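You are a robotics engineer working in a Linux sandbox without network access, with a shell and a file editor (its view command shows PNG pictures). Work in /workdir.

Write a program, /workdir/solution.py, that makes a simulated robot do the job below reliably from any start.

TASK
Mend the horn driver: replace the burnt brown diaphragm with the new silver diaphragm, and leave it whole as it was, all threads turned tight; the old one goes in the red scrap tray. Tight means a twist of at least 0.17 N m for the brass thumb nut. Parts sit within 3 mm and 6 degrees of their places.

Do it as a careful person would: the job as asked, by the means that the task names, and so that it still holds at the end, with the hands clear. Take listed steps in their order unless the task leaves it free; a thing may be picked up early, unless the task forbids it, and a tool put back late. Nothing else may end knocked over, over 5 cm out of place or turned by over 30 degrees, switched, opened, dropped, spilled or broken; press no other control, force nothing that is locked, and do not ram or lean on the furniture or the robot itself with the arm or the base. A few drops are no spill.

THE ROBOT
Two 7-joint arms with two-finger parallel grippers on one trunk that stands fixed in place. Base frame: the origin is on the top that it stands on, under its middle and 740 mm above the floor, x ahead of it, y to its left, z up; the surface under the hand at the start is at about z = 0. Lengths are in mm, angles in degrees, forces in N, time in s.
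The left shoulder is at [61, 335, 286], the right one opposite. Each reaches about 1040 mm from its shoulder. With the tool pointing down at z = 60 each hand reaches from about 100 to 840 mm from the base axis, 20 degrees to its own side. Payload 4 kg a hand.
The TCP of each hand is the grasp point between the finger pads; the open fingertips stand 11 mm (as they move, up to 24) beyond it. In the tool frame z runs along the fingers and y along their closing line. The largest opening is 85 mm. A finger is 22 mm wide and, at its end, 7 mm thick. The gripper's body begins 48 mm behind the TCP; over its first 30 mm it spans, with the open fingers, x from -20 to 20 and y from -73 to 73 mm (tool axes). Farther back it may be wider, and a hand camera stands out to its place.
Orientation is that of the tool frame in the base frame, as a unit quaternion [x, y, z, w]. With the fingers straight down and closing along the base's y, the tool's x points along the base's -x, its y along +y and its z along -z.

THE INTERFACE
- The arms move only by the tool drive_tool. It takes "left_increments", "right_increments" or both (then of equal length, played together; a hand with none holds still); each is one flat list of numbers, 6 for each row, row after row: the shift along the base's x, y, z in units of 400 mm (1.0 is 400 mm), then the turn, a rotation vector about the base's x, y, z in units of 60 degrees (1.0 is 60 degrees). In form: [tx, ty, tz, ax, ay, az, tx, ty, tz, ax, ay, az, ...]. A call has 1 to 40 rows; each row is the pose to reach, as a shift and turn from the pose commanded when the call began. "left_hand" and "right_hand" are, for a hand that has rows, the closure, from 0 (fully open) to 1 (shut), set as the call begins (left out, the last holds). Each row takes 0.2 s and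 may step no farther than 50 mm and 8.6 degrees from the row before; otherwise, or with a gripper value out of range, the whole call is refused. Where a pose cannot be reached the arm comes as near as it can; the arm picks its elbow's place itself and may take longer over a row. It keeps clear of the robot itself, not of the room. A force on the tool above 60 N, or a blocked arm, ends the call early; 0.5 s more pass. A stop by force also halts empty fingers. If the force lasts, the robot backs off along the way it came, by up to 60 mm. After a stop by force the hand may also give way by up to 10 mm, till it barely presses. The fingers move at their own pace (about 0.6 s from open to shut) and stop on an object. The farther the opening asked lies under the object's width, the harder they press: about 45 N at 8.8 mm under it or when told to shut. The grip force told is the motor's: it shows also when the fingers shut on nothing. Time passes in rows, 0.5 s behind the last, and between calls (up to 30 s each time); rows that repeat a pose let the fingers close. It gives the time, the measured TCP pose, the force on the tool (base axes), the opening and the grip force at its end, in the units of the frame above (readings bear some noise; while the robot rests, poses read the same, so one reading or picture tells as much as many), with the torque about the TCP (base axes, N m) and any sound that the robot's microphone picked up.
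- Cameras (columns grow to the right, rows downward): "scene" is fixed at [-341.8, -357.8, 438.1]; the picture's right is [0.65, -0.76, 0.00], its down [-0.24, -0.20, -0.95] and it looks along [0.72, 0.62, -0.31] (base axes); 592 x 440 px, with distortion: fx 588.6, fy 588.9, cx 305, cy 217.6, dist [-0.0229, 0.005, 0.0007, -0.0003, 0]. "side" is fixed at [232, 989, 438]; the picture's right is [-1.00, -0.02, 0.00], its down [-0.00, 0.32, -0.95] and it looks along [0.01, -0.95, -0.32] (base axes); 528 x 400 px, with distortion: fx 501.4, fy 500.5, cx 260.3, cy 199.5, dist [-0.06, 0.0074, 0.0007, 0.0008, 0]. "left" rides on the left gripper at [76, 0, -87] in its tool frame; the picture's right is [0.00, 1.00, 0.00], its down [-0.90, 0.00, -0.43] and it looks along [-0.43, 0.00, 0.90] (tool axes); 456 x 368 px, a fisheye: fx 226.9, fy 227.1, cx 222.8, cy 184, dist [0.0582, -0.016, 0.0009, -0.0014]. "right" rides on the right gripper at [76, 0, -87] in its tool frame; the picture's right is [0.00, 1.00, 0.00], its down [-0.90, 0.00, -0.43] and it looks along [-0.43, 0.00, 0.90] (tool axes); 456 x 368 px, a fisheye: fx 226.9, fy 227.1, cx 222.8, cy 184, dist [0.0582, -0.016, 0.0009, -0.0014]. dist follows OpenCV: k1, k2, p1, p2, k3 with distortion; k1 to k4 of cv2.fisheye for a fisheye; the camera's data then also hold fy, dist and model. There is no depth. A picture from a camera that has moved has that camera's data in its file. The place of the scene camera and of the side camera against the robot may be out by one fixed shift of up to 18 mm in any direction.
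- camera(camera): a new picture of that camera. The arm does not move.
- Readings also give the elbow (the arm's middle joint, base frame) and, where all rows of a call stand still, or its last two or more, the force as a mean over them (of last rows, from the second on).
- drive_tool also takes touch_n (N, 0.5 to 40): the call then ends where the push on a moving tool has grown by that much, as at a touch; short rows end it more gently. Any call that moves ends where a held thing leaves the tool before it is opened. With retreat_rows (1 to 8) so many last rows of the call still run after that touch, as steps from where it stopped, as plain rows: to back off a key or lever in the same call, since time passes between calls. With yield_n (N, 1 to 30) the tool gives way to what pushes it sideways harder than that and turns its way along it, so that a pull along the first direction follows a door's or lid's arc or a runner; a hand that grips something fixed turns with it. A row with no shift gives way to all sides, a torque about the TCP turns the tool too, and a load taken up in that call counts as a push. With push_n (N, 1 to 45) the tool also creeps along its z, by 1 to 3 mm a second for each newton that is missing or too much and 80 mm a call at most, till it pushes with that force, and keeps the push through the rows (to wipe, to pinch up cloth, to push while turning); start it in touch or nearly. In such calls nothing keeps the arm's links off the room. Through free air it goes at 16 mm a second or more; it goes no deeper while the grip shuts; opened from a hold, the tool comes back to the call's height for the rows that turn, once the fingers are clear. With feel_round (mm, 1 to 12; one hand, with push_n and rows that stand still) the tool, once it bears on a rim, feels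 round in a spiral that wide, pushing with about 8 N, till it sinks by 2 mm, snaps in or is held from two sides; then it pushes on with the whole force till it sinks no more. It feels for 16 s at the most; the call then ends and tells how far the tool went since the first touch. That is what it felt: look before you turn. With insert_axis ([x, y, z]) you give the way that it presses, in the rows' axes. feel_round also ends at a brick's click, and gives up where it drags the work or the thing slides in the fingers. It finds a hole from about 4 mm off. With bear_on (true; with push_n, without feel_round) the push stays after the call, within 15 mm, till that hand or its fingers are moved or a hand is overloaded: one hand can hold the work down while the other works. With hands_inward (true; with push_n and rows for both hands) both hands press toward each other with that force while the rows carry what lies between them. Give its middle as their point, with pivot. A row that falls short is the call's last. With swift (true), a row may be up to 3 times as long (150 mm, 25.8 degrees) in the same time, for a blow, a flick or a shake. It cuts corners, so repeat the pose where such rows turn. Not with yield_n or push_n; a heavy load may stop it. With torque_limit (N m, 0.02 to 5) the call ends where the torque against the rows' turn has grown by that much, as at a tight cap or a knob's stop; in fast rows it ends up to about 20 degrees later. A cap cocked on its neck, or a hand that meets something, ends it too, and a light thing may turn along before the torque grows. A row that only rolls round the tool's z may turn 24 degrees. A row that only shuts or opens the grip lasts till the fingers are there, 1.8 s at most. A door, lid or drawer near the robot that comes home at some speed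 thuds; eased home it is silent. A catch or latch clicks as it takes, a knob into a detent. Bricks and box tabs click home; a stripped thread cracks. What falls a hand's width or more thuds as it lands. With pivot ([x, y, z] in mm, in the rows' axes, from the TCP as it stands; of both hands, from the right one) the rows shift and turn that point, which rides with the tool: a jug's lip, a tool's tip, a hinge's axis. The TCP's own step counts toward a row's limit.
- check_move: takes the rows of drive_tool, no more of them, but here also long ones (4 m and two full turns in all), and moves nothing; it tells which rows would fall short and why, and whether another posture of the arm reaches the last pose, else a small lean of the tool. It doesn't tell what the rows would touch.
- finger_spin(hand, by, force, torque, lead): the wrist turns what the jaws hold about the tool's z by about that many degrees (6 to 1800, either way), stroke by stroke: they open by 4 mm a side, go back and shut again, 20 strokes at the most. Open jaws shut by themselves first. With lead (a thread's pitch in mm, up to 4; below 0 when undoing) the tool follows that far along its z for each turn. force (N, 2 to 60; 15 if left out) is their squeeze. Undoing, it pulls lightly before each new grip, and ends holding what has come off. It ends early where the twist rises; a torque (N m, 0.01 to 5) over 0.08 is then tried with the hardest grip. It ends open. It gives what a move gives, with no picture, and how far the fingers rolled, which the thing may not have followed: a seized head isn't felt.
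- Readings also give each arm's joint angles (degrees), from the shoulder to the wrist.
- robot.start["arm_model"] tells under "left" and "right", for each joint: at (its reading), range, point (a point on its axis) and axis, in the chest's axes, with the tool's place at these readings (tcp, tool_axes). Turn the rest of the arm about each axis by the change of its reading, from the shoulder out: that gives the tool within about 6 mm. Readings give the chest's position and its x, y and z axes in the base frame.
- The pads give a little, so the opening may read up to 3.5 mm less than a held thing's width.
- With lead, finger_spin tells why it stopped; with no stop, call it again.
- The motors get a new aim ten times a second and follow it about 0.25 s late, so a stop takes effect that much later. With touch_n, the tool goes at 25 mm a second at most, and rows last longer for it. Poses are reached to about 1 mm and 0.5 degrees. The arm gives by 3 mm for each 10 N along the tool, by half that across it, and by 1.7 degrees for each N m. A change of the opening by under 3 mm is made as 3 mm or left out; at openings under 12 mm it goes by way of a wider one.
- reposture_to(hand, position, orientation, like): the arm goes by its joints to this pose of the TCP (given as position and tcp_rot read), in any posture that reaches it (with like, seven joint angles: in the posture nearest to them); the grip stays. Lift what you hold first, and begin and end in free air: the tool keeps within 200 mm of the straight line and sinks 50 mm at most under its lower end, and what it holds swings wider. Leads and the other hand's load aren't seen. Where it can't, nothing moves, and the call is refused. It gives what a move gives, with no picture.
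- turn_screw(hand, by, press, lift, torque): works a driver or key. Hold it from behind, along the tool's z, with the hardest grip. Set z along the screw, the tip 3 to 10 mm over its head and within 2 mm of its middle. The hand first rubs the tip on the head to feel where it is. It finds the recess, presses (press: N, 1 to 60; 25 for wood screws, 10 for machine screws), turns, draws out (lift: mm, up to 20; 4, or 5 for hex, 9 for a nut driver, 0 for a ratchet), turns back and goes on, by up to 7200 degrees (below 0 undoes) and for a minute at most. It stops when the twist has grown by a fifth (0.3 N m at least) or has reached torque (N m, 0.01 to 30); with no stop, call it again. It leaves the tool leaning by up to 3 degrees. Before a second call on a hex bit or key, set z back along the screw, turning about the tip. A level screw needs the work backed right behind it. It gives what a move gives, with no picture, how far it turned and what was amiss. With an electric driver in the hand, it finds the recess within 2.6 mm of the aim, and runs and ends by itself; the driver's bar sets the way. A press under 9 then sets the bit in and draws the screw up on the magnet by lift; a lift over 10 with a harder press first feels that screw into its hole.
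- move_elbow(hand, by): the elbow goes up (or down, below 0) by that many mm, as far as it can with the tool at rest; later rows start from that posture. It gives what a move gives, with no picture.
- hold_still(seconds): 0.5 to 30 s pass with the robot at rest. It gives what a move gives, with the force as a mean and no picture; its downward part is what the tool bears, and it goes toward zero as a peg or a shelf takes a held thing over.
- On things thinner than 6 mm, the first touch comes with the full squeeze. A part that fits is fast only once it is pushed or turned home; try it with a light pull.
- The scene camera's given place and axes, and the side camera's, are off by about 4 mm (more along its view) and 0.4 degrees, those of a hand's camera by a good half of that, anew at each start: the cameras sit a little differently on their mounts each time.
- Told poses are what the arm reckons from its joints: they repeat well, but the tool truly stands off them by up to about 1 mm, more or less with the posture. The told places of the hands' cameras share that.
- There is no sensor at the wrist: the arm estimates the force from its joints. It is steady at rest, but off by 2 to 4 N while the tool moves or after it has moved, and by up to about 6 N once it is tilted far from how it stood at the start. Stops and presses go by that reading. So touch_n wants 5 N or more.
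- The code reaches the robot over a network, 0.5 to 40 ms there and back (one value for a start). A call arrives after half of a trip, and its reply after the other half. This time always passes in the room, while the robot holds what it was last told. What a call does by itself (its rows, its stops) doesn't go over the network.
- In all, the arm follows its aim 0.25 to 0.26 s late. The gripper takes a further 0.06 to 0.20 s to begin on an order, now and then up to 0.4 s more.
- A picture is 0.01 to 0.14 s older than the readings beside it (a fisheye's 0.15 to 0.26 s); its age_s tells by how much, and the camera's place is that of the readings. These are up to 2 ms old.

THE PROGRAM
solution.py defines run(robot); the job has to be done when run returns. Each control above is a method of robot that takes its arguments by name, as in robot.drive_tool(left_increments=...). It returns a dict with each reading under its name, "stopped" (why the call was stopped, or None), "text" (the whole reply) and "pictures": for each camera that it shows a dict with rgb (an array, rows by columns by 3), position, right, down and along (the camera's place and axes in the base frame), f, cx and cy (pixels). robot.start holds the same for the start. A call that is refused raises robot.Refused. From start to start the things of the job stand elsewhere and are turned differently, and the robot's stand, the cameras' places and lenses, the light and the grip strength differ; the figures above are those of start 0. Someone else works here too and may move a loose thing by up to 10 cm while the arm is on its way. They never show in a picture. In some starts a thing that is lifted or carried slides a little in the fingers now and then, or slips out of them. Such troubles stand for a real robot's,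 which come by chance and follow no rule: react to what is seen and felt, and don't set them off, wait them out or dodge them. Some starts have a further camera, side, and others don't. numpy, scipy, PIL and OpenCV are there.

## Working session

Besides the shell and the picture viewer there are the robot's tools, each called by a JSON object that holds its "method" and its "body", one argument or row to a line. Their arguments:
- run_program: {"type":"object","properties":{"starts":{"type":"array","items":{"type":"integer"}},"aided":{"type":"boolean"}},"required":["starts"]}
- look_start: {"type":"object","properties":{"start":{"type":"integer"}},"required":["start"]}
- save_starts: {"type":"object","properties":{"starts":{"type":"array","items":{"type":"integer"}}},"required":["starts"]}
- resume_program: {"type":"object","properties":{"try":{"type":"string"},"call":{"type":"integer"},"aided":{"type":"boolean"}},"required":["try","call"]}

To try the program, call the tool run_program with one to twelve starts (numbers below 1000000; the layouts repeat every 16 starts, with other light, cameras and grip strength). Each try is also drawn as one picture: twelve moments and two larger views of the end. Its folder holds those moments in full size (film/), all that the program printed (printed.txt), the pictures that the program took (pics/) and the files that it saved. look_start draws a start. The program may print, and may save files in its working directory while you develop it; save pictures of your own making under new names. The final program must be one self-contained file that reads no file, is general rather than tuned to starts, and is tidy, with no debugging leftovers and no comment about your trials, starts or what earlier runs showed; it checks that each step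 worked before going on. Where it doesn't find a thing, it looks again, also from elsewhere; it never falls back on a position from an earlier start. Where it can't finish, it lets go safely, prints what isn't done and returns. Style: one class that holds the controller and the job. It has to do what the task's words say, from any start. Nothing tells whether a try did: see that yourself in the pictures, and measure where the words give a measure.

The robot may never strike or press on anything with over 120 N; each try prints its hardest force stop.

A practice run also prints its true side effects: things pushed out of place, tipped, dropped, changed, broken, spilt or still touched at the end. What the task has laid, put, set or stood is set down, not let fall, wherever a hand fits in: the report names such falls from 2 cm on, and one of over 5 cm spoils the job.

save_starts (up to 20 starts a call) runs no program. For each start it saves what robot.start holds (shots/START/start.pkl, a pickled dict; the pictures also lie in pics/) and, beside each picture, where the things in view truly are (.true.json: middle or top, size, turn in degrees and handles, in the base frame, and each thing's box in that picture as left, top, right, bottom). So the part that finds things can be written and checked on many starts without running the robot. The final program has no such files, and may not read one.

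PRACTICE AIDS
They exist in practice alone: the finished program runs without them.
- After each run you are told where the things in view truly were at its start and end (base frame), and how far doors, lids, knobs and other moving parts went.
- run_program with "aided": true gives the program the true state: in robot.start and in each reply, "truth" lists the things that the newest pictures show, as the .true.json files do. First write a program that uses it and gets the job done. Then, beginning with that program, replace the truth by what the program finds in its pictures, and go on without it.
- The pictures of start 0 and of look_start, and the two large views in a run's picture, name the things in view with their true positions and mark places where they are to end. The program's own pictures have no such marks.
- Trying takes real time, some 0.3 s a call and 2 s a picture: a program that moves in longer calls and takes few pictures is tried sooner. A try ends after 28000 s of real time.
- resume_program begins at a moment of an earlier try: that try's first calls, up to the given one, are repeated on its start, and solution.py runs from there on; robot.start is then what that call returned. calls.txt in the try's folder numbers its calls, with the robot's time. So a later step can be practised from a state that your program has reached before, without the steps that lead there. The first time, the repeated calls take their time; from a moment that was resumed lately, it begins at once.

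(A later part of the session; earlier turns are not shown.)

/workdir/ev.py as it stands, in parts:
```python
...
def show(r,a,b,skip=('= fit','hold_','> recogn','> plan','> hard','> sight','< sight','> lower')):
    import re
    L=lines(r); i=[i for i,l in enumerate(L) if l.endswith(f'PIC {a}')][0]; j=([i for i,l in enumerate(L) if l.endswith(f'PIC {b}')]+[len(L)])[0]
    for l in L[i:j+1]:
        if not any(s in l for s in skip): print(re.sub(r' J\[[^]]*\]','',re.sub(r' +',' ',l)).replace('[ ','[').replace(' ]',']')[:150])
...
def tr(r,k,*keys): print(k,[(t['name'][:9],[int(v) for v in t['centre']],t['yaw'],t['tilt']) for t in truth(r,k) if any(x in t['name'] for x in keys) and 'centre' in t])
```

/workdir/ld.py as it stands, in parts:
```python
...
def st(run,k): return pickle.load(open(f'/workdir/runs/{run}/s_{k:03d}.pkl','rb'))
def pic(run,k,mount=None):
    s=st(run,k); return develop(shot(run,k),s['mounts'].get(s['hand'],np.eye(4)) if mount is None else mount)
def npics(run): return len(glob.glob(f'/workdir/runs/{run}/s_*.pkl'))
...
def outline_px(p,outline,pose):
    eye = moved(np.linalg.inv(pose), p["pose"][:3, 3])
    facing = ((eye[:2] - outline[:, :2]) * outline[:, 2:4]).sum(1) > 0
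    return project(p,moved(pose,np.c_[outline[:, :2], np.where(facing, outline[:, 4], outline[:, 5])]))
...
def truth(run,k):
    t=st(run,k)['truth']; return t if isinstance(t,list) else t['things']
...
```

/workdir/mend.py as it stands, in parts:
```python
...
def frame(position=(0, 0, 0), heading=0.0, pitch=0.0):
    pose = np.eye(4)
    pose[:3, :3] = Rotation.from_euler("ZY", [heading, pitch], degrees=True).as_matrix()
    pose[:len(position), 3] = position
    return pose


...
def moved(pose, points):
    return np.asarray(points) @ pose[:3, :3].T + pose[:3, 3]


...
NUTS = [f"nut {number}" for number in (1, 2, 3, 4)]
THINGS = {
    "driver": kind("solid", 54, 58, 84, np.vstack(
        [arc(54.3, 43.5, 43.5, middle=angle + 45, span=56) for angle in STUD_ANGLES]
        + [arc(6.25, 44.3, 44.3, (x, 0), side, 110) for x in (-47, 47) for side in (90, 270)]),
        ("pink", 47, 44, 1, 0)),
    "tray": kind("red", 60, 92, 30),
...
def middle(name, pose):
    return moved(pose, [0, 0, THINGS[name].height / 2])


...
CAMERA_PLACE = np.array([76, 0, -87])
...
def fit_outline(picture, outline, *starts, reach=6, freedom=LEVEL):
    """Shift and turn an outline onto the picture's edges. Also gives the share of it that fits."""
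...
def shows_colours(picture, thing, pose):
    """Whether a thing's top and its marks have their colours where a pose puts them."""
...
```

```bash
cd /workdir && sed -n 900,1340p mend.py
```

```text
        return count

    def costs(self, name, poses, grasps, squeeze=0):
        """The strain of holding a thing in each of the poses, with each hand, in each of the grasps.

        With a squeeze, what stands next to the thing counts without a margin, and shrunk by so many cells.
        """
        heights = {False: self.heights(name), True: self.heights(name, "driver")}
        if squeeze and name in self.surroundings:
            close = distance_to(poses[0][:, 3]) < THINGS[name].extent + 45
            heights[False][close] = ndimage.minimum_filter(heights[False] * ~self.surroundings[name], squeeze)[close]
        square = [grasp[2, 2] < -0.999 and round(bearing(grasp[:, 0])) % 360 in THINGS[name].turns for grasp in grasps]
        strains = [[[self.strain(hand, pose @ grasp, name, heights[on_driver(pose)])
                     if fits or toppled(pose) or not on_driver(pose) else np.inf for grasp, fits in zip(grasps, square)]
                    for hand in SIDES] for pose in poses]
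        return np.array(strains) + [[[self.crossings(name, pose)]] for pose in poses]

    def plan(self, name, goals):
        """The hand and grasp that take a thing to one of the goals, or else to a spot where it can be taken anew."""
        start = self.where(name)
        grasps = grasps_of(name, start)
        for squeeze in (0, 1, 5, 11):
            taking = self.costs(name, [start], grasps, squeeze)
            if taking.min() < 10:
                break
        taking += [[0.7 * (hand != self.hand)] for hand in SIDES]
        if self.perched(name) and name not in NUTS:     # close the fingers along its level line
            taking += [10 * abs((start @ grasp)[:, 1] @ self.loose[name][:, 2]) for grasp in grasps]
        possible = np.isfinite(taking).any((0, 1))
        if not possible.any():
            raise RuntimeError(f"no hand gets at the {name}")

        def best(places, leaving, direct=False):
            total = taking + leaving
            place, hand, grasp = np.unravel_index(total.argmin(), total.shape)
            return SimpleNamespace(hand=list(SIDES)[hand], grasp=grasps[grasp], goal=places[place], direct=direct,
                                   cost=total.min() + RELAY_COST * (not direct))

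        if toppled(start):
            grasps, taking = np.array(grasps)[possible], taking[..., possible]
            places, onward = self.stages_of_righting(name)
            insecure = [2 * grasp[2, 1] ** 2 + abs(moved(np.linalg.inv(grasp), NUT_HEAD)[0]) / 6 for grasp in grasps]
            route = best(places, self.costs(name, places, grasps) + onward + insecure)
        else:
            leaving = self.costs(name, goals, grasps)
            route = best(goals, leaving, direct=True)
            if route.cost > 2 * RELAY_COST:
                spots = self.spots(name)
                between = self.costs(name, spots, grasps)
                relay = best(spots, between + (between + leaving.min(0)).min((1, 2), keepdims=True))
                route = relay if relay.cost < route.cost else route
        if not np.isfinite(route.cost):
            raise RuntimeError(f"no hand can take the {name} where it belongs")
        return route

    def stages_of_righting(self, name):
        """Poses in which a toppled nut can be set down, and what it costs from each to get the nut upright."""
        spots = self.spots(name)
        places, onward = [], np.zeros((0, 1, 1))
        for resting, tilts in SETTLING_TILTS.items():
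            cost = np.zeros((len(spots), 1, 1))
            if places:
                starts = [tipped(spot, resting) for spot in spots]
                grasps = [grasp for grasp in grasps_of(name, starts[0]) if abs(grasp[1, 1]) > 0.99]
                leaving = (self.costs(name, places, grasps) + onward).min(0) + RELAY_COST
                cost = (self.costs(name, starts, grasps) + leaving).min((1, 2), keepdims=True)
            for tilt in tilts:
                places += [tipped(spot, tilt) for spot in spots]
                onward = np.concatenate([onward, cost + 1.5 * (tilt != resting)])
        return places, onward

    def strain(self, hand, pose, name, heights):
        """How awkward it is for an arm to hold a thing in a pose; infinite where it can't."""
        if pose[2, 2] > 0 or abs(pose[2, 1]) > 0.05:
            return np.inf
        twist, lean = self.to_polar(pose, hand)[3:]
        if not -38 < lean < 62 or abs(twist) > 130 - 1.5 * abs(lean):
            return np.inf
        elbow, wrist = self.arm(hand, pose)
        stretch = np.linalg.norm(wrist - self.shoulders[hand] + [[0, 0, 0], [0, 0, 35]], axis=1)
        bend, skew = self.wrist_angles(hand, pose)
        if stretch.min() < REACH[0] or stretch.max() > REACH[1] or bend > 112 or skew > 0.2:
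            return np.inf
        hull = hand_hull(2 * THINGS[name].radius + 12)
        if self.intrusion(hand, pose, hull, heights) > 0:
            return np.inf
        viewing = raised(pose @ frame(-CAMERA_PLACE[:2]), UNKNOWN_HEIGHT)
        hitches = sum(hand == other and (abs(pose - aim) < [0.4, 0.4, 0.4, 30]).all() for other, aim in self.shunned)
        return ((twist / 110) ** 2 + abs(lean) / 20 + ((stretch[0] - 500) / 230) ** 4 + 5 * skew + 2 * hitches
                + 5 * (self.intrusion(hand, viewing, hull, heights) > 0) + 20 * (not self.open_air[cell_of(wrist)]))

    def wrist_angles(self, hand, pose):
        """The wrist's bend, and the sine of the tool's skew to the arm's plane where that would swing the elbow out."""
        elbow, wrist = self.arm(hand, pose)
        forearm = (wrist - elbow) / FOREARM
        bend = np.degrees(np.arccos(np.clip(pose[:3, 2] @ forearm, -1, 1)))
        twist, lean = self.to_polar(pose, hand)[3:]
        skew, bent_down = abs(towards(lean)[1] * towards(twist)[1]), lean < 0 or pose[2, 2] < forearm[2]
        return bend, skew * (skew > 0.68 * towards(bend)[1] * bent_down)

    def arm(self, hand, pose):
        """Where elbow and wrist are, with the elbow up."""
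        wrist = moved(pose, [0, 0, -HAND])
        along = wrist - self.shoulders[hand]
        length = np.linalg.norm(along)
        along /= length
        up = [0, 0, 1] - along[2] * along
        ahead = min((length ** 2 + UPPER_ARM ** 2 - FOREARM ** 2) / (2 * length), UPPER_ARM)
        return self.shoulders[hand] + ahead * along + np.sqrt(UPPER_ARM ** 2 - ahead ** 2) * up / np.linalg.norm(up), wrist

    def intrusion(self, hand, pose, hull, heights):
        """How deep hand or arm would be in what stands on the table."""
        elbow, wrist = self.arm(hand, pose)
        links = np.vstack([np.linspace(wrist, elbow, 12), np.linspace(elbow, self.shoulders[hand], 16)[:10]])
        underside = (links[:, None] + [[0, 0, -48], [0, 45, -25], [0, -45, -25], [45, 0, -25], [-45, 0, -25]])
        points = np.vstack([moved(pose, hull), underside.reshape(-1, 3)])
        return (heights[cell_of(points)] - points[:, 2]).max()

    # ------------------------------------------------------------------------------------- looking

    def look(self):
        self.readings = self.robot.hold_still(seconds=0.5)
        picture = develop(self.robot.camera(camera=self.hand)["pictures"][self.hand],
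                          self.mounts.get(self.hand, np.eye(4)))
        self.bare |= ndimage.binary_opening(from_above(picture, 0, picture["colours"]["table"])[0] > 0.5)
        self.blank_leaflet(picture)
        return picture

    def blank_leaflet(self, picture):
        """Keep the drawings on the leaflet from being taken for parts."""
        if self.leaflet is not None:
            covered = np.zeros(picture["image"].shape[:2], np.uint8)
            cv2.fillConvexPoly(covered, cv2.convexHull(project(picture, leaflet_points(self.leaflet)).astype(np.int32)), 1)
            picture["colours"]["seen"] &= (covered == 0) | picture["colours"]["table"]

    def blank_nuts(self, picture, sought):
        """Keep the other nuts from being taken for the one that is sought."""
        margin = np.ones((5, 5) if self.hand in self.mounts else (21, 21), np.uint8)
        for name in set(NUTS) & {*self.loose, *self.mounted} - {sought} if sought in NUTS else ():
            covered = cv2.dilate(nut_silhouette(picture, self.where(name)), margin)
            picture["colours"]["seen"] &= (covered == 0) | picture["colours"]["table"]

    def look_around(self):
        for hand in [self.hand] if self.held else sorted(SIDES, key=lambda hand: hand != self.hand):
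            self.switch_to(hand)
            for lookout in LOOKOUTS:
                self.travel(self.from_polar(*lookout))
                yield self.look()
            self.rest()
            yield self.look()

    def look_at(self, pose, tool, extent, aside=(0, 0)):
        """A picture that shows so much round a pose clear of the fingers, if possible with the tool turned as given."""
        in_line = tool_frame((), bearing(pose[:3, 3] - self.shoulders[self.hand]), self.to_polar(tool, self.hand)[4])
        for view in (tool, in_line):
            camera = pose[:3, 3] + view[:3, 2] * max(150, 3.3 * extent) / view[2, 2] + view[:3, :2] @ aside
            view = shifted(view, camera - moved(view, CAMERA_PLACE))
            if self.wrist_angles(self.hand, view)[1] < 0.1:
                break
        self.travel(view)
        return self.look()

    def look_over(self, pose, extent):
        """A picture with more of what lies round a pose."""
        return self.look_at(pose, self.easy_tool(pose), extent, (max(15, 0.4 * extent), 0))

    def easy_tool(self, pose):
        """A turn of the tool in which the working hand can look at a pose."""
        away = pose[:2, 3] - self.shoulders[self.hand][:2]
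        return tool_frame(pose[:3, 3], bearing(away), np.interp(np.linalg.norm(away), [100, 280, 750, 1050], [-20, 0, 0, 40]))

    def note(self, name, pose):
        self.loose[name] = pose
        self.bare |= distance_to(middle(name, pose)) < THINGS[name].extent + 20

    def note_sighting(self, name, pose):
        """Of the turns of a thing that look alike, note the one that is nearest to its last."""
        mark = THINGS[name].mark
        if mark or not toppled(pose):
            period, last = 360 / mark[3] if mark else 1, self.loose.get(name, pose)
            pose = pose @ frame(heading=period * round(wrap(bearing(last[:, 1]) - bearing(pose[:, 1])) / period))
        self.note(name, pose)

    def room_for(self, name):
        """The cells on which a thing is sought: not those of the robot, the driver, or something that looks like it."""
        allowed = np.all([distance_to(foot) > 90 for foot in (*self.shoulders.values(), (0, 0))], 0)
        for other, pose in self.loose.items():
            alike = "pad" in (name, other) or {name, other} <= set(NUTS)
            if other not in (name, "tray") and (alike or other == "driver"):
                allowed &= distance_to(middle(other, pose)) > THINGS[other].radius + 5
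        return allowed

    def recognise(self, picture, name, aloft=None):
        """The pose of a thing that lies on the table or in the tray, or else on top of something near a pose; or None."""
        thing, allowed, level = THINGS[name], self.room_for(name), 0
        self.surroundings[name] = from_above(picture, 0, picture["colours"]["table"])[0] > 0.5
        self.blank_nuts(picture, name)
        if aloft is not None:
            reach, level = (THINGS["cover"].radius, COVER_TOP) if name in NUTS else (100, 30)
            allowed = distance_to(aloft[:, 3]) < reach
        score, place = find_blob(picture, thing, allowed, level)
        guide = np.r_[place, level + thing.height / 2]
        if level and name not in NUTS:
            return find_askew(picture, thing, guide) if score > 0.1 else None
        pose = frame((*place, level)) if score > 0.35 else None
        if pose is None or thing.outline is None:
            return pose
        if "tray" in self.loose and near(pose, self.loose["tray"], TRAY_INSIDE):
            pose = raised(pose, TRAY_FLOOR)
        ground, freedom = pose[2, 3], LEVEL if self.hand in self.mounts else ANY_HEIGHT
        if thing.mark:
            starts = [shifted(pose, start) for start in circles([0, 5], [0], 4)[3:]]
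            pose, _ = fit_outline(picture, arc(thing.radius, *thing.outline[0, 4:]), *starts, freedom=freedom)
            pose = find_heading(picture, thing, pose)
            if pose is None:
                return None
        pose, share = fit_outline(picture, thing.outline, pose, freedom=freedom)
        askew = find_askew(picture, thing, guide) if name == self.lost and thing.mark and share < 0.65 else None
        if askew is not None and askew[2, 3] > ground + 5:
            return askew
        return raised(pose, ground - pose[2, 3]) if share > 0.3 or name in NUTS else None

    def sight(self, name, tool=None):
        """Look at a thing and note its pose. Gives the picture if it was where expected, else None."""
        expected, thing = self.loose[name], THINGS[name]
        tool = self.easy_tool(expected) if tool is None else tool
        picture = self.look_at(frame(middle(name, expected)), tool, thing.extent)
        pose = self.recognise(picture, name, expected if self.perched(name) else None)
        if pose is not None and name in NUTS:
            ground = frame(pose[:3, 3], bearing((ground_under(expected) if toppled(expected) else self.easy_tool(pose))[:, 0]))
            aslant = self.look_at(frame(middle(name, pose)), tool, thing.extent, (55, 0))
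            self.blank_nuts(aslant, name)
            pose = find_attitude(picture, aslant, ground)
        if pose is None:
            self.search(name)
            return None
        self.note_sighting(name, pose)
        return picture if near(self.loose[name], expected, 8, 20 if toppled(pose) else 8) else None

    def confirm(self, name):
        """Find a thing where it now stands. Gives the picture."""
        for _ in range(4):
            picture = self.sight(name)
            if picture is not None:
                return picture
        raise RuntimeError(f"the {name} can't be made out well enough")

    def follow(self, name, goal, grasp):
        """Look again at the thing on which a goal lies. Gives the goal, moved along with that thing."""
        self.aim = goal @ grasp
        goal = np.linalg.inv(self.loose[name]) @ goal
        for _ in range(4):
            if self.sight(name, self.loose[name] @ goal @ grasp) is not None:
                return self.loose[name] @ goal
        raise RuntimeError(f"the {name} can't be made out well enough")

    def search(self, name):
        """Look for a thing from higher up, then from all lookouts, and take a close look at what resembles it."""
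        thing, unchecked = THINGS[name], self.room_for(name)

        def pictures():
            yield self.look()
            for pose in [self.loose[known] for known in (name, "driver") if known in self.loose]:
                under_other_hand = SIDES[self.hand] * pose[1, 3] < -150
                yield self.look_over(pose, 80 if under_other_hand else 110)
            yield from self.look_around()

        for picture in pictures():
            self.blank_nuts(picture, name)
            in_front = CELLS[..., 0] > np.where(SIDES[self.hand] * CELLS[..., 1] < -150, 200, -40)
            score, place = find_blob(picture, thing, unchecked * in_front)
            if score > 0.3:
                pose = self.recognise(self.look_over(frame((*place, thing.height / 2)), thing.extent), name)
                if pose is not None:
                    return self.note_sighting(name, pose)
                unchecked = unchecked * np.where(distance_to(place) < 20, 0.6, 1)
        raise RuntimeError(f"the {name} is nowhere to be seen")

    def is_seated(self, *names):
        """Whether parts are seen in their places in the driver."""
        picture = self.confirm("driver")
        for name in names:
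            thing = THINGS[name]
            pose, share = fit_outline(picture, thing.outline, self.seat(name), reach=3)
            in_place = near(pose, self.seat(name), 2.5, 4 if thing.mark else 180)
            if share < 0.3 or not in_place or not shows_colours(picture, thing, pose):
                return False
        return True

    def calibrate(self):
        """Find how the working hand's camera sits, from pictures of the driver taken from several sides."""
        self.confirm("driver")
        flange = raised(self.loose["driver"], 45)
        views = []
        for twist, extent, aside in ((0, 45, (60, 0)), (0, 80, (20, 50)), (-90, 60, (20, 0)), (-90, 50, (60, -30)),
                                     (0, 60, (20, -50)), (90, 60, (20, 0)), (90, 50, (60, 30))):
            picture = self.look_at(flange, frame(heading=twist) @ self.easy_tool(flange), extent, aside)
            pose = self.recognise(picture, "driver")
            if pose is not None and near(pose, self.loose["driver"], 25, 4):
                views.append((picture, pose))
        if len(views) < 5:
            raise RuntimeError("the driver isn't seen from enough sides")
        mount, share = fit_mount(*zip(*views))
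        if share < 0.5:
            raise RuntimeError("the pictures of the driver don't agree")
        self.mounts[self.hand] = mount

    # -------------------------------------------------------------------------------------- moving

    def reading(self, name):
        return self.readings[f"{self.hand}_{name}"]

    def tool(self):
        pose = frame(self.reading("position"))
        pose[:3, :3] = Rotation.from_quat(self.reading("tcp_rot")).as_matrix()
        return pose

    def call(self, control, **arguments):
        self.readings = getattr(self.robot, control)(hand=self.hand, **arguments)

    def expect_at(self, pose):
        if self.readings["stopped"] or not near(self.tool(), pose, 6, 3):
            raise RuntimeError(self.readings["stopped"] or f"the {self.hand} hand fell short of its pose")

    def to_polar(self, pose, hand):
        wrist = moved(pose, [0, 0, -HAND])
        away = wrist[:2] - self.shoulders[hand][:2]
        return np.array([-SIDES[hand] * bearing(away), np.linalg.norm(away), wrist[2],
                         -SIDES[hand] * wrap(bearing(pose[:, 0]) - bearing(away)), bearing([-pose[2, 2], pose[2, 0]])])

    def from_polar(self, swing, distance, height, twist, lean):
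        """The tool's pose for a place of the wrist, which is drawn in or out as far as the arm's reach demands."""
        shoulder, inward = self.shoulders[self.hand], -SIDES[self.hand]
        distance = np.clip(distance, *np.sqrt(np.maximum(np.square(REACH) - (height - shoulder[2]) ** 2, 0)))
        wrist = shoulder[:2] + distance * towards(inward * swing)
        return tool_frame((*wrist, height), inward * (swing + twist), lean) @ frame((0, 0, HAND))

    def rest(self):
        pose = self.from_polar(*REST)
        if self.tool()[2, 3] < FREE_HEIGHT - 30:
            self.travel(self.from_polar(*LOOKOUTS[0]))
        if not near(self.tool(), pose, 6, 3):
            self.call("reposture_to", position=pose[:3, 3].tolist(), like=REST_JOINTS,
                      orientation=Rotation.from_matrix(pose[:3, :3]).as_quat().tolist())
            self.expect_held()
            self.expect_at(pose)

    def switch_to(self, hand):
        if hand != self.hand:
            self.rest()
            self.hand = hand

    def drive(self, poses, step=25, turn_step=7, opening=None, **options):
        """Go straight from pose to pose. Gives the reason if the robot stopped on the way."""
        path = []
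        for start, end in zip([self.tool(), *poses], poses):
            shift, turn = difference(start, end)
            count = int(max(np.linalg.norm(shift) / step, np.linalg.norm(turn) / turn_step)) + 1
            for part in np.linspace(0, 1, count + 1)[1:]:
                pose = nudge([0, 0, 0, *part * turn]) @ start
                pose[:3, 3] = start[:3, 3] + part * shift
                path.append(pose)
        if opening is not None:
            options[f"{self.hand}_hand"] = float(np.clip(1 - opening / 85, 0, 1))
        for first in range(0, len(path), 22):
            piece = path[first:first + 22]
            rows = [np.concatenate(difference(self.tool(), pose)) / np.repeat([400, 60], 3) for pose in piece + piece[-1:]]
            self.readings = self.robot.drive_tool(**{f"{self.hand}_increments": np.round(rows, 6).ravel().tolist()}, **options)
            if self.readings["stopped"] or not near(self.tool(), piece[-1], 10, 1.5):
                break
        return self.readings["stopped"]

    def set_opening(self, opening):
        self.drive([self.tool()] * 3, opening=opening)

    def rise(self, height):
        self.drive([raised(self.tool(), height)], step=6)

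    def travel(self, goal, opening=None):
        """Go over whatever is in the way to a pose, or to as low above it as is safe."""
        ends = np.array([self.to_polar(pose, self.hand) for pose in (self.tool(), goal)])
        ends[0, 3] += 360 * round((self.reading("joint angles")[6] - ends[0, 3]) / 360)
        stations = list(ends)
        if ends[:, 4].min() < 10 and ends[:, 4].max() > 12:     # twist the tool while it leans little
            between = ends[0] + (ends[1] - ends[0]) * (10 - ends[0, 4]) / (ends[1, 4] - ends[0, 4])
            stations.insert(1, np.r_[between[:3], ends[ends[:, 4].argmax(), 3], 10])
        path = np.vstack([ends[0]] + [np.linspace(start, end, int((abs(end - start) / [2, 18, 20, 5, 4]).max()) + 2)[1:]
                                      for start, end in zip(stations, stations[1:])])
        hull = hand_hull(opening or self.reading("grip_width"))
        if self.held is not None:
            underside = circles(np.linspace(0, THINGS[self.held.name].extent, 4), [0])
            hull = np.vstack([hull, moved(np.linalg.inv(self.held.grasp), underside)])
        heights = np.maximum(ndimage.maximum_filter(self.heights(), 7), 30) + 12
        floor = np.array([place[2] + self.intrusion(self.hand, self.from_polar(*place), hull, heights) for place in path])
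        ends[1, 2] = max(ends[1, 2], floor[-1])
        path[:, 2] = np.maximum(path[:, 2], ndimage.maximum_filter1d(floor, 3))
        path = np.vstack([path, ends[1]])
        for piece in np.split(path, np.flatnonzero(np.diff(abs(path[:, 3] - path[0, 3]) // 42)) + 1):
            self.lift_elbow()
            self.drive([self.from_polar(*place) for place in piece])
            self.expect_held()
            self.expect_at(self.from_polar(*piece[-1]))
        self.lift_elbow()
        if opening is not None:
            self.set_opening(opening)

    def lift_elbow(self):
        """Turning the tool swings the elbow aside; bring it back up."""
        if abs(self.reading("joint angles")[2]) > 18:
            self.call("move_elbow", by=200)

    def home_in(self, pose):
        """Bring the fingertips to a pose exactly: by equal slanting steps, so that no joint reverses in the last."""
        slant = np.r_[2 * towards(bearing(pose[:3, 3] - self.shoulders[self.hand]) + 90), 5]
        if self.drive([shifted(pose, 3 * slant), shifted(pose, 2 * slant)], step=5, touch_n=15):
            self.expect_held()
            self.rise(20)
            raise RuntimeError("the hand met something on its way down")
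        for left in (1, 0):
            tips = [0, 0, fingertip(self.reading("grip_width"))]
            self.drive([shifted(self.tool(), moved(pose, tips) + left * slant - moved(self.tool(), tips))], step=3)
        self.expect_held()
        self.expect_at(pose)

    def lower(self, pose):
        """Go straight down to the height of a pose, or until something is touched. Gives the way that is left."""
        for force in (7, 10):
            left = (self.tool() - pose)[2, 3]
            if force == 7 or left > 4:
                self.drive([raised(self.tool(), -left)], step=2, touch_n=force)
                self.expect_held()
        return (self.tool() - pose)[2, 3]


def run(robot):
    HornDriverMender(robot).run()
```

```bash
cd /workdir && cat tail.py && cat ld.py && cat ev.py && cat t34.py && cat ed.py && ls tries | tail -20
```

```text
# ------------------------------------------------------------------ DEV LOGGING
import pickle, time, traceback
np.set_printoptions(precision=1, suppress=True, linewidth=250)
_T = open("trace.txt", "w"); _D = [0]; _N = [0]; _P = []; _M = [None]; _t = [0.0]; _CAP = [5600]


def _f(v):
    if isinstance(v, np.ndarray) and v.shape == (4, 4):
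        return f"<{v[0,3]:.1f} {v[1,3]:.1f} {v[2,3]:.1f} h{bearing(v[:,0]):.1f} t{np.degrees(np.arccos(min(1,abs(v[2,2])))):.1f}>"
    if isinstance(v, dict): return "pic"
    if isinstance(v, SimpleNamespace): return "{" + " ".join(f"{k}={_f(x)}" for k, x in vars(v).items() if k in ("hand", "goal", "direct", "grasp", "name", "colour")) + "}"
    if isinstance(v, (tuple, list)): return "(" + ", ".join(map(_f, v[:6])) + ")"
    if isinstance(v, np.ndarray): return str(v) if v.size < 8 else "arr"
    if isinstance(v, (float, np.floating)): return f"{v:.2f}"
    if callable(v): return "fn"
    return str(v)


def _log(s):
    _T.write(" " * _D[0] + s + "\n"); _T.flush()


def _wrap(fn, name, skip):
    def w(*a, **k):
        _log(f"> {name} {_f(a[skip:])}"); _D[0] += 1
        try:
            r = fn(*a, **k)
        except Exception as e:
            _D[0] -= 1; _log(f"! {name} {e}"); raise
        _D[0] -= 1
        if r is not None: _log(f"< {name} {_f(r)}")
        return r
    return w


for _n in ("unscrew take_off scrap install screw_on final_twist reach_for lift_out set_aside set_down insert release plan "
           "recognise sight search is_seated calibrate home_in lower survey rest holds_fast hard_twist spin_on tighten bring_to_seat").split():
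    if hasattr(HornDriverMender, _n): setattr(HornDriverMender, _n, _wrap(getattr(HornDriverMender, _n), _n, 1))
_fo = fit_outline


def fit_outline(picture, outline, pose, *a, **k):
    r = _fo(picture, outline, pose, *a, **k)
    if k.get("freedom") is not ANY_WAY: _log(f"= fit {_f(pose)} -> {_f(r)}")
    return r


_fa = find_attitude


def find_attitude(a, b, g):
    r = _fa(a, b, g)
    _log("= att None" if r is None else f"= att {middle('nut 1', r)} tilt {np.degrees(np.arccos(np.clip(r[2, 2],-1,1))):.0f} dir {bearing(r[:, 2]):.0f} {nut_overlap(a, r)[0]:.2f} {nut_overlap(b, r)[0]:.2f}"); return r


class _Proxy:
    def __init__(s, robot): s.r = robot; s.start = robot.start; s.Refused = robot.Refused

    def __getattr__(s, name):
        def call(**k):
            _N[0] += 1
            if _t[0] > _CAP[0]: raise TimeoutError("cap")
            try:
                r = getattr(s.r, name)(**k)
            except s.r.Refused as e:
                _log(f"#{_N[0]} {name} REFUSED {e}"); raise
            m = _M[0]; h = m.hand
            if name == "camera":
                _P.append(dict(n=_N[0], truth=r.get("truth"), hand=h, readings={a: b for a, b in m.readings.items() if a != "pictures"},
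                               mounts=dict(m.mounts), loose=dict(m.loose), mounted=set(m.mounted), held=m.held, leaflet=m.leaflet,
                               bare=np.packbits(m.bare)))
                pickle.dump(_P[-1], open(f"s_{len(_P):03d}.pkl", "wb"))
                _log(f"#{_N[0]} PIC {len(_P)}")
            elif f"{h}_position" in r:
                p = frame(r[f"{h}_position"]); p[:3, :3] = Rotation.from_quat(r[f"{h}_tcp_rot"]).as_matrix(); _t[0] = r["time_s"]
                extra = {a: b for a, b in k.items() if "increments" not in a and a not in ("hand", "position", "orientation")}
                text = " TEXT " + " ".join(l for l in r["text"].split("\n") if not l.startswith(("left_", "right_", "time", "chest"))) if name == "finger_spin" or "feel_round" in k or "sound" in r["text"] or "heard" in r["text"] else ""
                _log(f"#{_N[0]} {r['time_s']:.0f}s {name[:5]} {_f(p)} F{np.array(r[h + '_wrist_force'])} Tz{r[h + '_torque'][2]} w{r[h + '_grip_width']} g{r[h + '_grasp_force']} "
                     f"J{np.round(r[h + '_joint angles']).astype(int)} {extra or ''}{' STOP ' + r['stopped'] if r['stopped'] else ''}{text}")
            return r
        return call


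def run(robot):
    _M[0] = HornDriverMender(_Proxy(robot)); t0 = time.time()
    try:
        _M[0].run()
    except Exception:
        _log(traceback.format_exc()); print("CRASH", traceback.format_exc()[-300:])
    print(f"{_N[0]} calls {len(_P)} pics {_t[0]:.0f}s sim {time.time() - t0:.0f}s real")
import pickle,glob,json,types,importlib
from mend import *
from PIL import Image,ImageDraw
np.set_printoptions(precision=2,suppress=True,linewidth=200)
def shot(run,k):
    f=sorted([x for x in glob.glob(f'/workdir/runs/{run}/pics/*.png') if '/000_' not in x],key=lambda x:int(x.split('/')[-1].split('_')[0]))[-npics(run):][k-1]
    s=json.load(open(f[:-4]+'.json')); s['rgb']=np.array(Image.open(f).convert('RGB')); return s
def st(run,k): return pickle.load(open(f'/workdir/runs/{run}/s_{k:03d}.pkl','rb'))
def pic(run,k,mount=None):
    s=st(run,k); return develop(shot(run,k),s['mounts'].get(s['hand'],np.eye(4)) if mount is None else mount)
def npics(run): return len(glob.glob(f'/workdir/runs/{run}/s_*.pkl'))
def mender(run,k):
    s=st(run,k); m=HornDriverMender(types.SimpleNamespace(start=pickle.load(open('/workdir/shots/0/start.pkl','rb'))))
    for a in('hand','readings','mounts','loose','mounted','held','leaflet'): setattr(m,a,s[a])
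    m.bare=np.unpackbits(s['bare'])[:m.bare.size].reshape(m.bare.shape)>0
    m.open_air=ndimage.distance_transform_edt(table_top(m.bare)|(CELLS[..., 0] < 250) & (abs(CELLS[..., 1]) < 400))*CELL>70
    return m
def f(v): return 'None' if v is None else f"<{v[0,3]:.1f} {v[1,3]:.1f} {v[2,3]:.1f} h{bearing(v[:,0]):.1f}>"
def outline_px(p,outline,pose):
    eye = moved(np.linalg.inv(pose), p["pose"][:3, 3])
    facing = ((eye[:2] - outline[:, :2]) * outline[:, 2:4]).sum(1) > 0
    return project(p,moved(pose,np.c_[outline[:, :2], np.where(facing, outline[:, 4], outline[:, 5])]))
def crop(p,c,r,size=450,marks=(),text=''):
    x,y=int(c[0])-r,int(c[1])-r; s=size/(2*r)
    im=Image.fromarray(np.asarray(p['rgb'])).crop((x,y,x+2*r,y+2*r)).resize((size,size),Image.BICUBIC); d=ImageDraw.Draw(im)
    for pts,col in zip(marks,['red','cyan','yellow','magenta']):
        for q in pts:
            u,v=(q[0]+.5-x)*s,(q[1]+.5-y)*s; d.ellipse((u-1,v-1,u+1,v+1),fill=col)
    d.text((3,3),str(text),fill='yellow'); return im
def sheet(ims,cols=3,out='/tmp/m.png'):
    w,h=ims[0].size; M=Image.new('RGB',(w*min(cols,len(ims)),h*((len(ims)+cols-1)//cols)))
    for k,i in enumerate(ims): M.paste(i,((k%cols)*w,(k//cols)*h))
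    M.save(out)
def truth(run,k):
    t=st(run,k)['truth']; return t if isinstance(t,list) else t['things']
def lines(run): return open(f'/workdir/runs/{run}/trace.txt').read().split('\n')
import sys
from ld import *
# list truth changes of things not explained by being held; and hitch context
def hist(r,key):
    last=None
    for k in range(1,npics(r)+1):
        T=sorted((tuple(int(v) for v in t['centre']),t['tilt']) for t in truth(r,k) if key in t['name'] and 'centre' in t and (t['centre'][2]<30 or key!='nut'))
        new=[t for t in T if t not in (last or set())]; last=(last or set())|set(T)
        if new: print(k,new,end='; ')
    print()
def ctx(r,pat,n=10,after=0):
    L=[l for l in lines(r) if 'hold_' not in l and '> recogn' not in l and '> plan' not in l]; i=[i for i,l in enumerate(L) if pat in l][0]
    import re
    for l in L[i-n:i+1+after]: print(re.sub(r' +',' ',l).replace(' t0.0','').replace('[ ','[').replace(' ]',']')[:210])
def show(r,a,b,skip=('= fit','hold_','> recogn','> plan','> hard','> sight','< sight','> lower')):
    import re
    L=lines(r); i=[i for i,l in enumerate(L) if l.endswith(f'PIC {a}')][0]; j=([i for i,l in enumerate(L) if l.endswith(f'PIC {b}')]+[len(L)])[0]
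    for l in L[i:j+1]:
        if not any(s in l for s in skip): print(re.sub(r' J\[[^]]*\]','',re.sub(r' +',' ',l)).replace('[ ','[').replace(' ]',']')[:150])
def at(r,pat,n=0):
    L=lines(r); i=[i for i,l in enumerate(L) if pat in l][n]
    return int([l for l in L[:i] if 'PIC' in l][-1].split()[-1])
def tr(r,k,*keys): print(k,[(t['name'][:9],[int(v) for v in t['centre']],t['yaw'],t['tilt']) for t in truth(r,k) if any(x in t['name'] for x in keys) and 'centre' in t])
from ev import *
ims=[]
for s in (89,92,81,88,93,94):
    r=f'021_start{s}'; L=lines(r)
    for i in [i for i,l in enumerate(L) if '> is_seated (cover, nut' in l]:
        k=int([x for x in L[i:i+30] if 'PIC' in x][0].split()[-1]); m=mender(r,k); p=pic(r,k); m.loose['driver']=m.recognise(p,'driver'); o=[]; M=[]
        for n in ['cover']+NUTS:
            T=THINGS[n]; pose,share=fit_outline(p,T.outline,m.seat(n),reach=3); M.append(outline_px(p,T.outline,pose))
            o.append(f"{np.linalg.norm((pose-m.seat(n))[:3,3]):.1f}mm s{share:.2f} c{int(shows_colours(p,T,pose))}")
        print(s,k,' | '.join(o))
        if s in(89,92) and len(ims)<(1 if s==89 else 2): ims.append(crop(p,(228,100),120,600,[np.vstack(M)],s))
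sheet(ims)
for s in (87,92,89,80,91):
    r=f'021_start{s}'; o=[]; last=None
    for k in range(1,npics(r)+1):
        D=[t for t in truth(r,k) if 'magnet' in t['name']]
        if D:
            v=np.r_[D[0]['centre'][:2],D[0]['yaw']]
            if last is None or abs(v-last).max()>0.9: o.append(f"{k}:{v.astype(int)}"); last=v
    print(s,'tighten from',at(r,'> tighten'),*o)
def edit(*pairs,f='/workdir/mend.py'):
    s=open(f).read()
    for a,b in zip(pairs[::2],pairs[1::2]):
        if isinstance(a,tuple):
            assert s.count(a[0])==1,('start',a[0],s.count(a[0])); i=s.index(a[0]); j=s.index(a[1],i+1); s=s[:i]+b+s[j:]
        else:
            assert s.count(a)==1,(a,s.count(a)); s=s.replace(a,b)
    open(f,'w').write(s)ls: cannot access 'tries': No such file or directory
```

```bash
cd /workdir && timeout 250 python t34.py; cat > t35.py <<'E'
from ev import *
r='021_start92'
show(r,113,117)
for k in range(112,118): tr(r,k,'magnet','nut','cover')
E
timeout 100 python t35.py
```

```text
89 187 0.7mm s0.57 c1 | 0.5mm s0.75 c1 | 0.5mm s0.93 c0 | 0.5mm s0.85 c1 | 0.2mm s0.75 c1
89 212 0.6mm s0.54 c1 | 0.5mm s0.69 c1 | 0.6mm s0.90 c0 | 0.6mm s0.83 c1 | 0.4mm s0.63 c1
89 237 0.7mm s0.57 c1 | 0.8mm s0.63 c1 | 0.6mm s0.86 c1 | 0.8mm s0.85 c1 | 0.3mm s0.74 c1
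92 170 0.5mm s0.48 c1 | 0.3mm s0.30 c0 | 0.4mm s0.77 c1 | 0.4mm s0.69 c1 | 0.6mm s0.88 c1
92 195 0.5mm s0.50 c1 | 0.5mm s0.31 c0 | 0.3mm s0.81 c1 | 0.2mm s0.68 c1 | 0.7mm s0.90 c1
92 220 0.5mm s0.51 c1 | 0.4mm s0.30 c0 | 0.3mm s0.81 c1 | 0.4mm s0.79 c1 | 0.6mm s0.93 c1
81 212 0.7mm s0.56 c1 | 0.3mm s0.68 c1 | 0.5mm s0.85 c1 | 0.3mm s0.72 c1 | 0.2mm s0.40 c1
88 191 0.5mm s0.42 c1 | 0.3mm s0.46 c1 | 0.4mm s0.83 c1 | 0.2mm s0.63 c1 | 0.5mm s0.88 c1
93 210 0.5mm s0.54 c1 | 0.8mm s0.67 c1 | 0.5mm s0.93 c1 | 0.7mm s0.86 c1 | 0.4mm s0.86 c1
94 191 0.8mm s0.47 c1 | 0.4mm s0.72 c1 | 0.4mm s0.90 c1 | 0.4mm s0.65 c1 | 0.1mm s0.40 c1
87 tighten from 195 1:[ 304  117 -113] 89:[ 302  113 -113] 238:[ 302  113 -114]
92 tighten from 133 1:[ 535 -233  -30] 22:[ 535 -232  -30] 24:[ 535 -232  -29] 116:[ 532 -238  -31] 162:[ 532 -238  -32] 195:[ 532 -238  -33]
89 tighten from 146 1:[600 -16  40] 44:[600 -15  40] 46:[599 -15  40] 54:[600 -15  40] 129:[600 -16  40] 153:[600 -15  40] 167:[600 -16  40] 177:[600 -16  39] 185:[600 -15  39] 198:[600 -16  39] 208:[600 -16  38]
80 tighten from 220 1:[ 191  131 -115] 22:[ 191  131 -116] 34:[ 191  131 -115] 89:[ 190  131 -115] 203:[ 189  131 -115] 213:[ 190  131 -115] 251:[ 189  131 -115] 253:[ 189  131 -116] 261:[ 190  132 -116]
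91 tighten from 247 1:[582  12 -41] 284:[582  12 -42]
 #708 PIC 113
 #709 1942s drive <390.8 -39.8 48.7 h60.7 t0.2> F[1. -1.2 -0.3] Tz-0.03 w22.0 g35.1 
 > insert ()
 #710 1946s drive <457.6 -233.1 146.2 h0.8 t0.4> F[-0.4 -0.6 -0.5] Tz0.02 w22.0 g34.7 
 #712 PIC 114
 < recognise <534.0 -231.7 0.0 h-29.2 t0.0>
 #714 PIC 115
 #715 1952s drive <491.5 -244.8 134.5 h35.7 t0.1> F[-0.8 -2. 0.6] Tz0.05 w22.0 g34.7 
 > home_in (<490.6 -243.8 126.8 h36.0 t0.2>)
 #716 1954s drive <489.9 -239.8 137.4 h35.7 t0.1> F[-0.4 -1.8 1.1] Tz0.17 w22.0 g35.5 {'touch_n': 15}
 #717 1955s drive <489.5 -241.7 131.7 h35.7 t0.1> F[-0.3 -0.3 0.5] Tz0.26 w22.0 g35.3 
 #718 1956s drive <490.5 -243.6 127.0 h35.7 t0.1> F[-0.3 -0.7 1.1] Tz0.18 w22.0 g35.6 
 #719 1958s drive <491.1 -243.2 119.7 h35.7 t0.1> F[0.8 -0.1 1.9] Tz0.21 w22.0 g35.7 {'touch_n': 7} STOP stopped in row 7 (right hand): the force on t
 #720 1959s drive <491.8 -243.0 119.7 h35.7 t0.1> F[0.7 -1.3 1.4] Tz0.01 w22.0 g34.8 {'touch_n': 10} STOP stopped in row 5 (right hand): the force on 
 < lower 6.90
 #721 1977s drive <487.3 -247.8 113.3 h35.3 t0.5> F[2.3 -0.5 7.8] Tz0.15 w22.0 g30.9 {'push_n': 8, 'feel_round': 3} TEXT right joints allow a turn abo
 > spin_on (950.00)
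 #722 2040s finge <487.4 -248.3 111.1 h165.2 t0.6> F[1.5 -0.8 -0.6] Tz0.03 w32.8 g0.0 {'by': 950.0, 'lead': 0.8, 'force': 15, 'torque': 0.26} TEXT fin
 < spin_on False
 > reach_for (nut 2)
 < plan {hand=right grasp=<0.0 0.0 38.8 h30.0 t0.0> goal=<490.3 -244.1 71.0 h-29.2 t0.0> direct=True}
 #723 2041s move_ <487.4 -248.3 111.4 h165.2 t0.5> F[1.1 -0.7 -0.5] Tz-0.04 w32.8 g0.0 {'by': 200}
 #724 2043s drive <480.7 -247.1 131.6 h-154.7 t0.4> F[0.2 -1.6 -0.5] Tz0.06 w32.8 g0.1 
 #725 2045s move_ <480.8 -247.1 131.6 h-154.8 t0.4> F[0.9 -2.6 -0.8] Tz0.06 w32.8 g0.0 {'by': 200}
 #726 2047s drive <476.2 -243.6 130.7 h-109.4 t0.5> F[-0.2 -0.4 -0.7] Tz-0.03 w32.8 g0.1 
 #727 2050s drive <469.5 -239.5 133.3 h-69.5 t0.1> F[-3.5 -1.6 0.4] Tz-0.05 w32.8 g0.1 
 #728 2052s drive <463.2 -234.7 142.7 h-24.4 t0.3> F[-1.3 -1. -0.7] Tz0.01 w32.8 g0.0 
 #729 2054s drive <458.2 -233.0 145.8 h0.9 t0.4> F[1.1 -1.7 -1.2] Tz0.04 w32.8 g0.0 
 #731 PIC 116
 < recognise <531.7 -237.2 0.0 h-31.5 t0.0>
 #732 2057s drive <486.8 -248.1 130.6 h-1.3 t0.2> F[0.9 -0.2 0.4] Tz0.06 w32.8 g0.1 
 #733 2058s drive <486.8 -248.0 130.7 h-1.3 t0.2> F[1. -0.2 0.4] Tz0.08 w32.8 g0.1 {'right_hand': 0.6}
 #735 PIC 117
112 [('horn driv', [535, -232, 41], -29.0, 0), ('black bac', [534, -232, 74], -29.0, 0), ('brass thu', [579, -220, 84], 143.0, 0), ('brass thu', [418, -126, 13], 161.0, 0), ('brass thu', [391, -40, 13], -140.0, 0), ('brass thu', [445, -428, 13], -178.0, 0)]
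113 [('horn driv', [535, -232, 41], -29.0, 0), ('black bac', [534, -232, 74], -29.0, 0), ('brass thu', [579, -220, 84], 143.0, 0), ('brass thu', [418, -126, 13], 161.0, 0), ('brass thu', [391, -40, 13], -140.0, 0), ('brass thu', [445, -428, 13], -178.0, 0)]
114 [('horn driv', [535, -232, 41], -29.0, 0), ('black bac', [534, -232, 74], -29.0, 0), ('brass thu', [579, -220, 84], 143.0, 0), ('brass thu', [418, -126, 13], 161.0, 0), ('brass thu', [458, -233, 120], 161.0, 0), ('brass thu', [445, -428, 13], -178.0, 0)]
115 [('horn driv', [535, -232, 41], -29.0, 0), ('black bac', [534, -232, 74], -29.0, 0), ('brass thu', [579, -220, 84], 143.0, 0), ('brass thu', [418, -126, 13], 161.0, 0), ('brass thu', [458, -233, 120], 161.0, 0), ('brass thu', [445, -428, 13], -178.0, 0)]
116 [('horn driv', [532, -238, 41], -31.0, 0), ('black bac', [533, -238, 74], -32.0, 0), ('brass thu', [577, -227, 84], 141.0, 0), ('brass thu', [418, -126, 13], 161.0, 0), ('brass thu', [487, -248, 86], -40.0, 0), ('brass thu', [445, -428, 13], -178.0, 0)]
117 [('horn driv', [532, -238, 41], -31.0, 0), ('black bac', [533, -238, 74], -32.0, 0), ('brass thu', [577, -227, 84], 141.0, 0), ('brass thu', [418, -126, 13], 161.0, 0), ('brass thu', [487, -248, 86], -40.0, 0), ('brass thu', [445, -428, 13], -178.0, 0)]
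```

```bash
cd /workdir && cat > t36.py <<'E'
from ev import *
import glob,os
P=[];A=[]
for r in sorted(os.path.basename(x) for x in glob.glob('runs/021_start*') if os.path.isdir(x)):
    for k in range(20,npics(r)+1):
        s=st(r,k)
        if 'driver' not in s['loose'] or s['hand'] not in s['mounts']: continue
        h=s['hand']; pos=np.array(s['readings'][h+'_position'])
        T=frame(pos); T[:3,:3]=Rotation.from_quat(s['readings'][h+'_tcp_rot']).as_matrix()
        cam=moved(T,CAMERA_PLACE); D=s['loose']['driver']
        d=np.linalg.norm(cam[:2]-D[:2,3])
        if not(abs(cam[2]-247.5)<6 and abs(d-30)<4): continue
        p=pic(r,k); tn=[np.array(t['centre']) for t in truth(r,k) if 'nut' in t['name'] and 'centre' in t]
        o=[]
        for n in NUTS:
            seat=D@frame(THINGS[n].seat); there=any(np.linalg.norm(c-middle(n,seat))<7 for c in tn)
            pose,share=fit_outline(p,THINGS[n].outline,seat,reach=3); c=shows_colours(p,THINGS[n],pose)
            (P if there else A).append((round(share,2),int(c),round(np.linalg.norm((pose-seat)[:3,3]),1)))
print('present',len(P),sorted(P)[:12],max(x[2] for x in P),[x for x in P if not x[1]])
print('absent',len(A),sorted(A)[-12:],[x for x in A if x[1]])
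E
timeout 500 python t36.py | sed 's/np.float64//g'
```

```text
Traceback (most recent call last):
  File "/workdir/t36.py", line 19, in <module>
    print('present',len(P),sorted(P)[:12],max(x[2] for x in P),[x for x in P if not x[1]])
                                          ~~~^^^^^^^^^^^^^^^^^
ValueError: max() iterable argument is empty
```

```bash
cd /workdir && cat runs/021_start83/printed.txt | cut -c1-160; cat runs/021_start82/printed.txt | cut -c1-160; cat runs/021_start86/printed.txt | cut -c1-160
```

```text
DROP cover 70
Hitch in 'take off the cover': the cover is not in the fingers
DROP ring 101
Hitch in 'fit the ring': the ring is not in the fingers
DROP ring 126
Hitch in 'fit the ring': the ring is not in the fingers
DROP ring 146
Hitch in 'fit the ring': the ring is not in the fingers
Hitch in 'fit the pad': the pad doesn't sit in its place
Hitch in 'screw on nut 1': the nut 1 has slid in the fingers
Hitch in 'screw on nut 2': nut 2 hasn't taken its thread
Hitch in 'screw on nut 2': nut 2 doesn't come off
Hitch in 'screw on nut 2': nut 2 doesn't come off
Hitch in 'screw on nut 2': nut 2 doesn't come off
Hitch in 'screw on nut 2': nut 2 doesn't come off
Hitch in 'screw on nut 2': nut 2 doesn't come off
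Hitch in 'screw on nut 2': nut 2 doesn't come off
Hitch in 'screw on nut 2': nut 2 doesn't come off
Not done: screw on nut 2; screw on nut 3; screw on nut 4; tighten the nuts.
1880 calls 312 pics 3900s sim 5168s real
DROP ring 75
Hitch in 'take off the ring': the ring is not in the fingers
DROP old diaphragm 85
Hitch in 'put the old diaphragm in the tray': the old diaphragm is not in the fingers
Hitch in 'put the old diaphragm in the tray': the old diaphragm is nowhere to be seen
Hitch in 'put the old diaphragm in the tray': the old diaphragm is nowhere to be seen
Hitch in 'fit the ring': the ring can't be made out well enough
Hitch in 'fit the ring': the ring can't be made out well enough
CRASH gs = getattr(self.robot, control)(hand=self.hand, **arguments)
                    ~~~~~~~~~~~~~~~~~~~~~~~~~~~~^^^^^^^^^^^^^^^^^^^^^^^^^^^^^
  File "solution.py", line 1399, in call
    if _t[0] > _CAP[0]: raise TimeoutError("cap")
                        ^^^^^^^^^^^^^^^^^^^^^^^^^
TimeoutError: cap

1869 calls 420 pics 4202s sim 4275s real
DROP ring 67
Hitch in 'take off the ring': the ring is not in the fingers
DROP ring 106
Hitch in 'fit the ring': the ring is not in the fingers
DROP ring 113
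Hitch in 'fit the ring': the ring is not in the fingers
Hitch in 'fit the ring': the fingers met something at the ring
Hitch in 'fit the ring': the fingers met something at the ring
Hitch in 'fit the ring': the fingers met something at the ring
Hitch in 'fit the ring': the fingers met something at the ring
Hitch in 'fit the ring': the fingers met something at the ring
Hitch in 'fit the ring': the fingers met something at the ring
Not done: fit the ring; fit the pad; fit the cover; screw on nut 1; screw on nut 2; screw on nut 3; screw on nut 4; tighten the nuts.
861 calls 137 pics 2276s sim 2945s real
```

```bash
cd /workdir && cat > t36.py <<'E'
from ev import *
import glob,os
P=[];A=[]
for r in sorted(os.path.basename(x) for x in glob.glob('runs/021_start*') if os.path.isdir(x)):
    for k in range(20,npics(r)+1,2):
        s=st(r,k)
        if 'driver' not in s['loose'] or s['hand'] not in s['mounts'] or s['held'] is not None or 'cover' not in s['mounted']: continue
        h=s['hand']; pos=np.array(s['readings'][h+'_position'])
        T=frame(pos); T[:3,:3]=Rotation.from_quat(s['readings'][h+'_tcp_rot']).as_matrix()
        cam=moved(T,CAMERA_PLACE); D=s['loose']['driver']
        d=np.linalg.norm(cam[:2]-D[:2,3])
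        if not(225<cam[2]<330 and d<60): continue
        p=pic(r,k); tn=[np.array(t['centre']) for t in truth(r,k) if 'nut' in t['name'] and 'centre' in t]
        D,_=fit_outline(p,THINGS['driver'].outline,D)
        for n in NUTS:
            seat=D@frame(THINGS[n].seat); there=any(np.linalg.norm(c-middle(n,seat))<7 for c in tn)
            if outline_px(p,THINGS[n].outline,seat)[:,1].min()<3: continue
            pose,share=fit_outline(p,THINGS[n].outline,seat,reach=3); c=shows_colours(p,THINGS[n],pose)
            (P if there else A).append((float(round(share,2)),int(c),float(round(np.linalg.norm((pose-seat)[:3,3]),1)),r[-2:],k))
print('present',len(P),sorted(P)[:12],max(x[2] for x in P),sorted([x for x in P if not x[1]])[:12])
print('absent',len(A),sorted(A)[-12:],sorted([x for x in A if x[1]])[-12:])
E
timeout 550 python t36.py
```

```text
present 766 [(0.43, 1, 1.3, '87', 196), (0.47, 1, 1.8, '93', 142), (0.48, 1, 1.0, '87', 186), (0.49, 1, 1.0, '87', 202), (0.51, 1, 0.6, '87', 238), (0.52, 1, 0.5, '92', 218), (0.53, 1, 0.4, '87', 222), (0.53, 1, 0.8, '87', 226), (0.53, 1, 1.7, '94', 24), (0.53, 1, 2.1, '81', 44), (0.54, 1, 0.8, '87', 212), (0.54, 1, 1.3, '88', 42)] 2.3 [(0.84, 0, 0.5, '89', 196), (0.84, 0, 0.6, '89', 204), (0.85, 0, 0.5, '89', 20), (0.85, 0, 0.7, '89', 208), (0.86, 0, 0.5, '89', 212), (0.86, 0, 0.6, '89', 24), (0.86, 0, 0.6, '89', 188), (0.86, 0, 0.6, '89', 190), (0.88, 0, 0.5, '89', 198), (0.88, 0, 0.6, '89', 200), (0.88, 0, 0.9, '89', 32), (0.89, 0, 0.5, '89', 30)]
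absent 295 [(0.14, 0, 1.9, '89', 50), (0.15, 0, 0.6, '87', 170), (0.15, 0, 1.0, '91', 52), (0.15, 0, 1.4, '93', 54), (0.15, 0, 1.6, '82', 44), (0.15, 0, 1.6, '89', 52), (0.15, 0, 2.4, '80', 30), (0.16, 0, 0.4, '92', 108), (0.16, 0, 1.1, '87', 170), (0.17, 0, 0.3, '92', 116), (0.19, 0, 1.7, '88', 44), (0.35, 1, 0.4, '92', 116)] [(0.35, 1, 0.4, '92', 116)]
```

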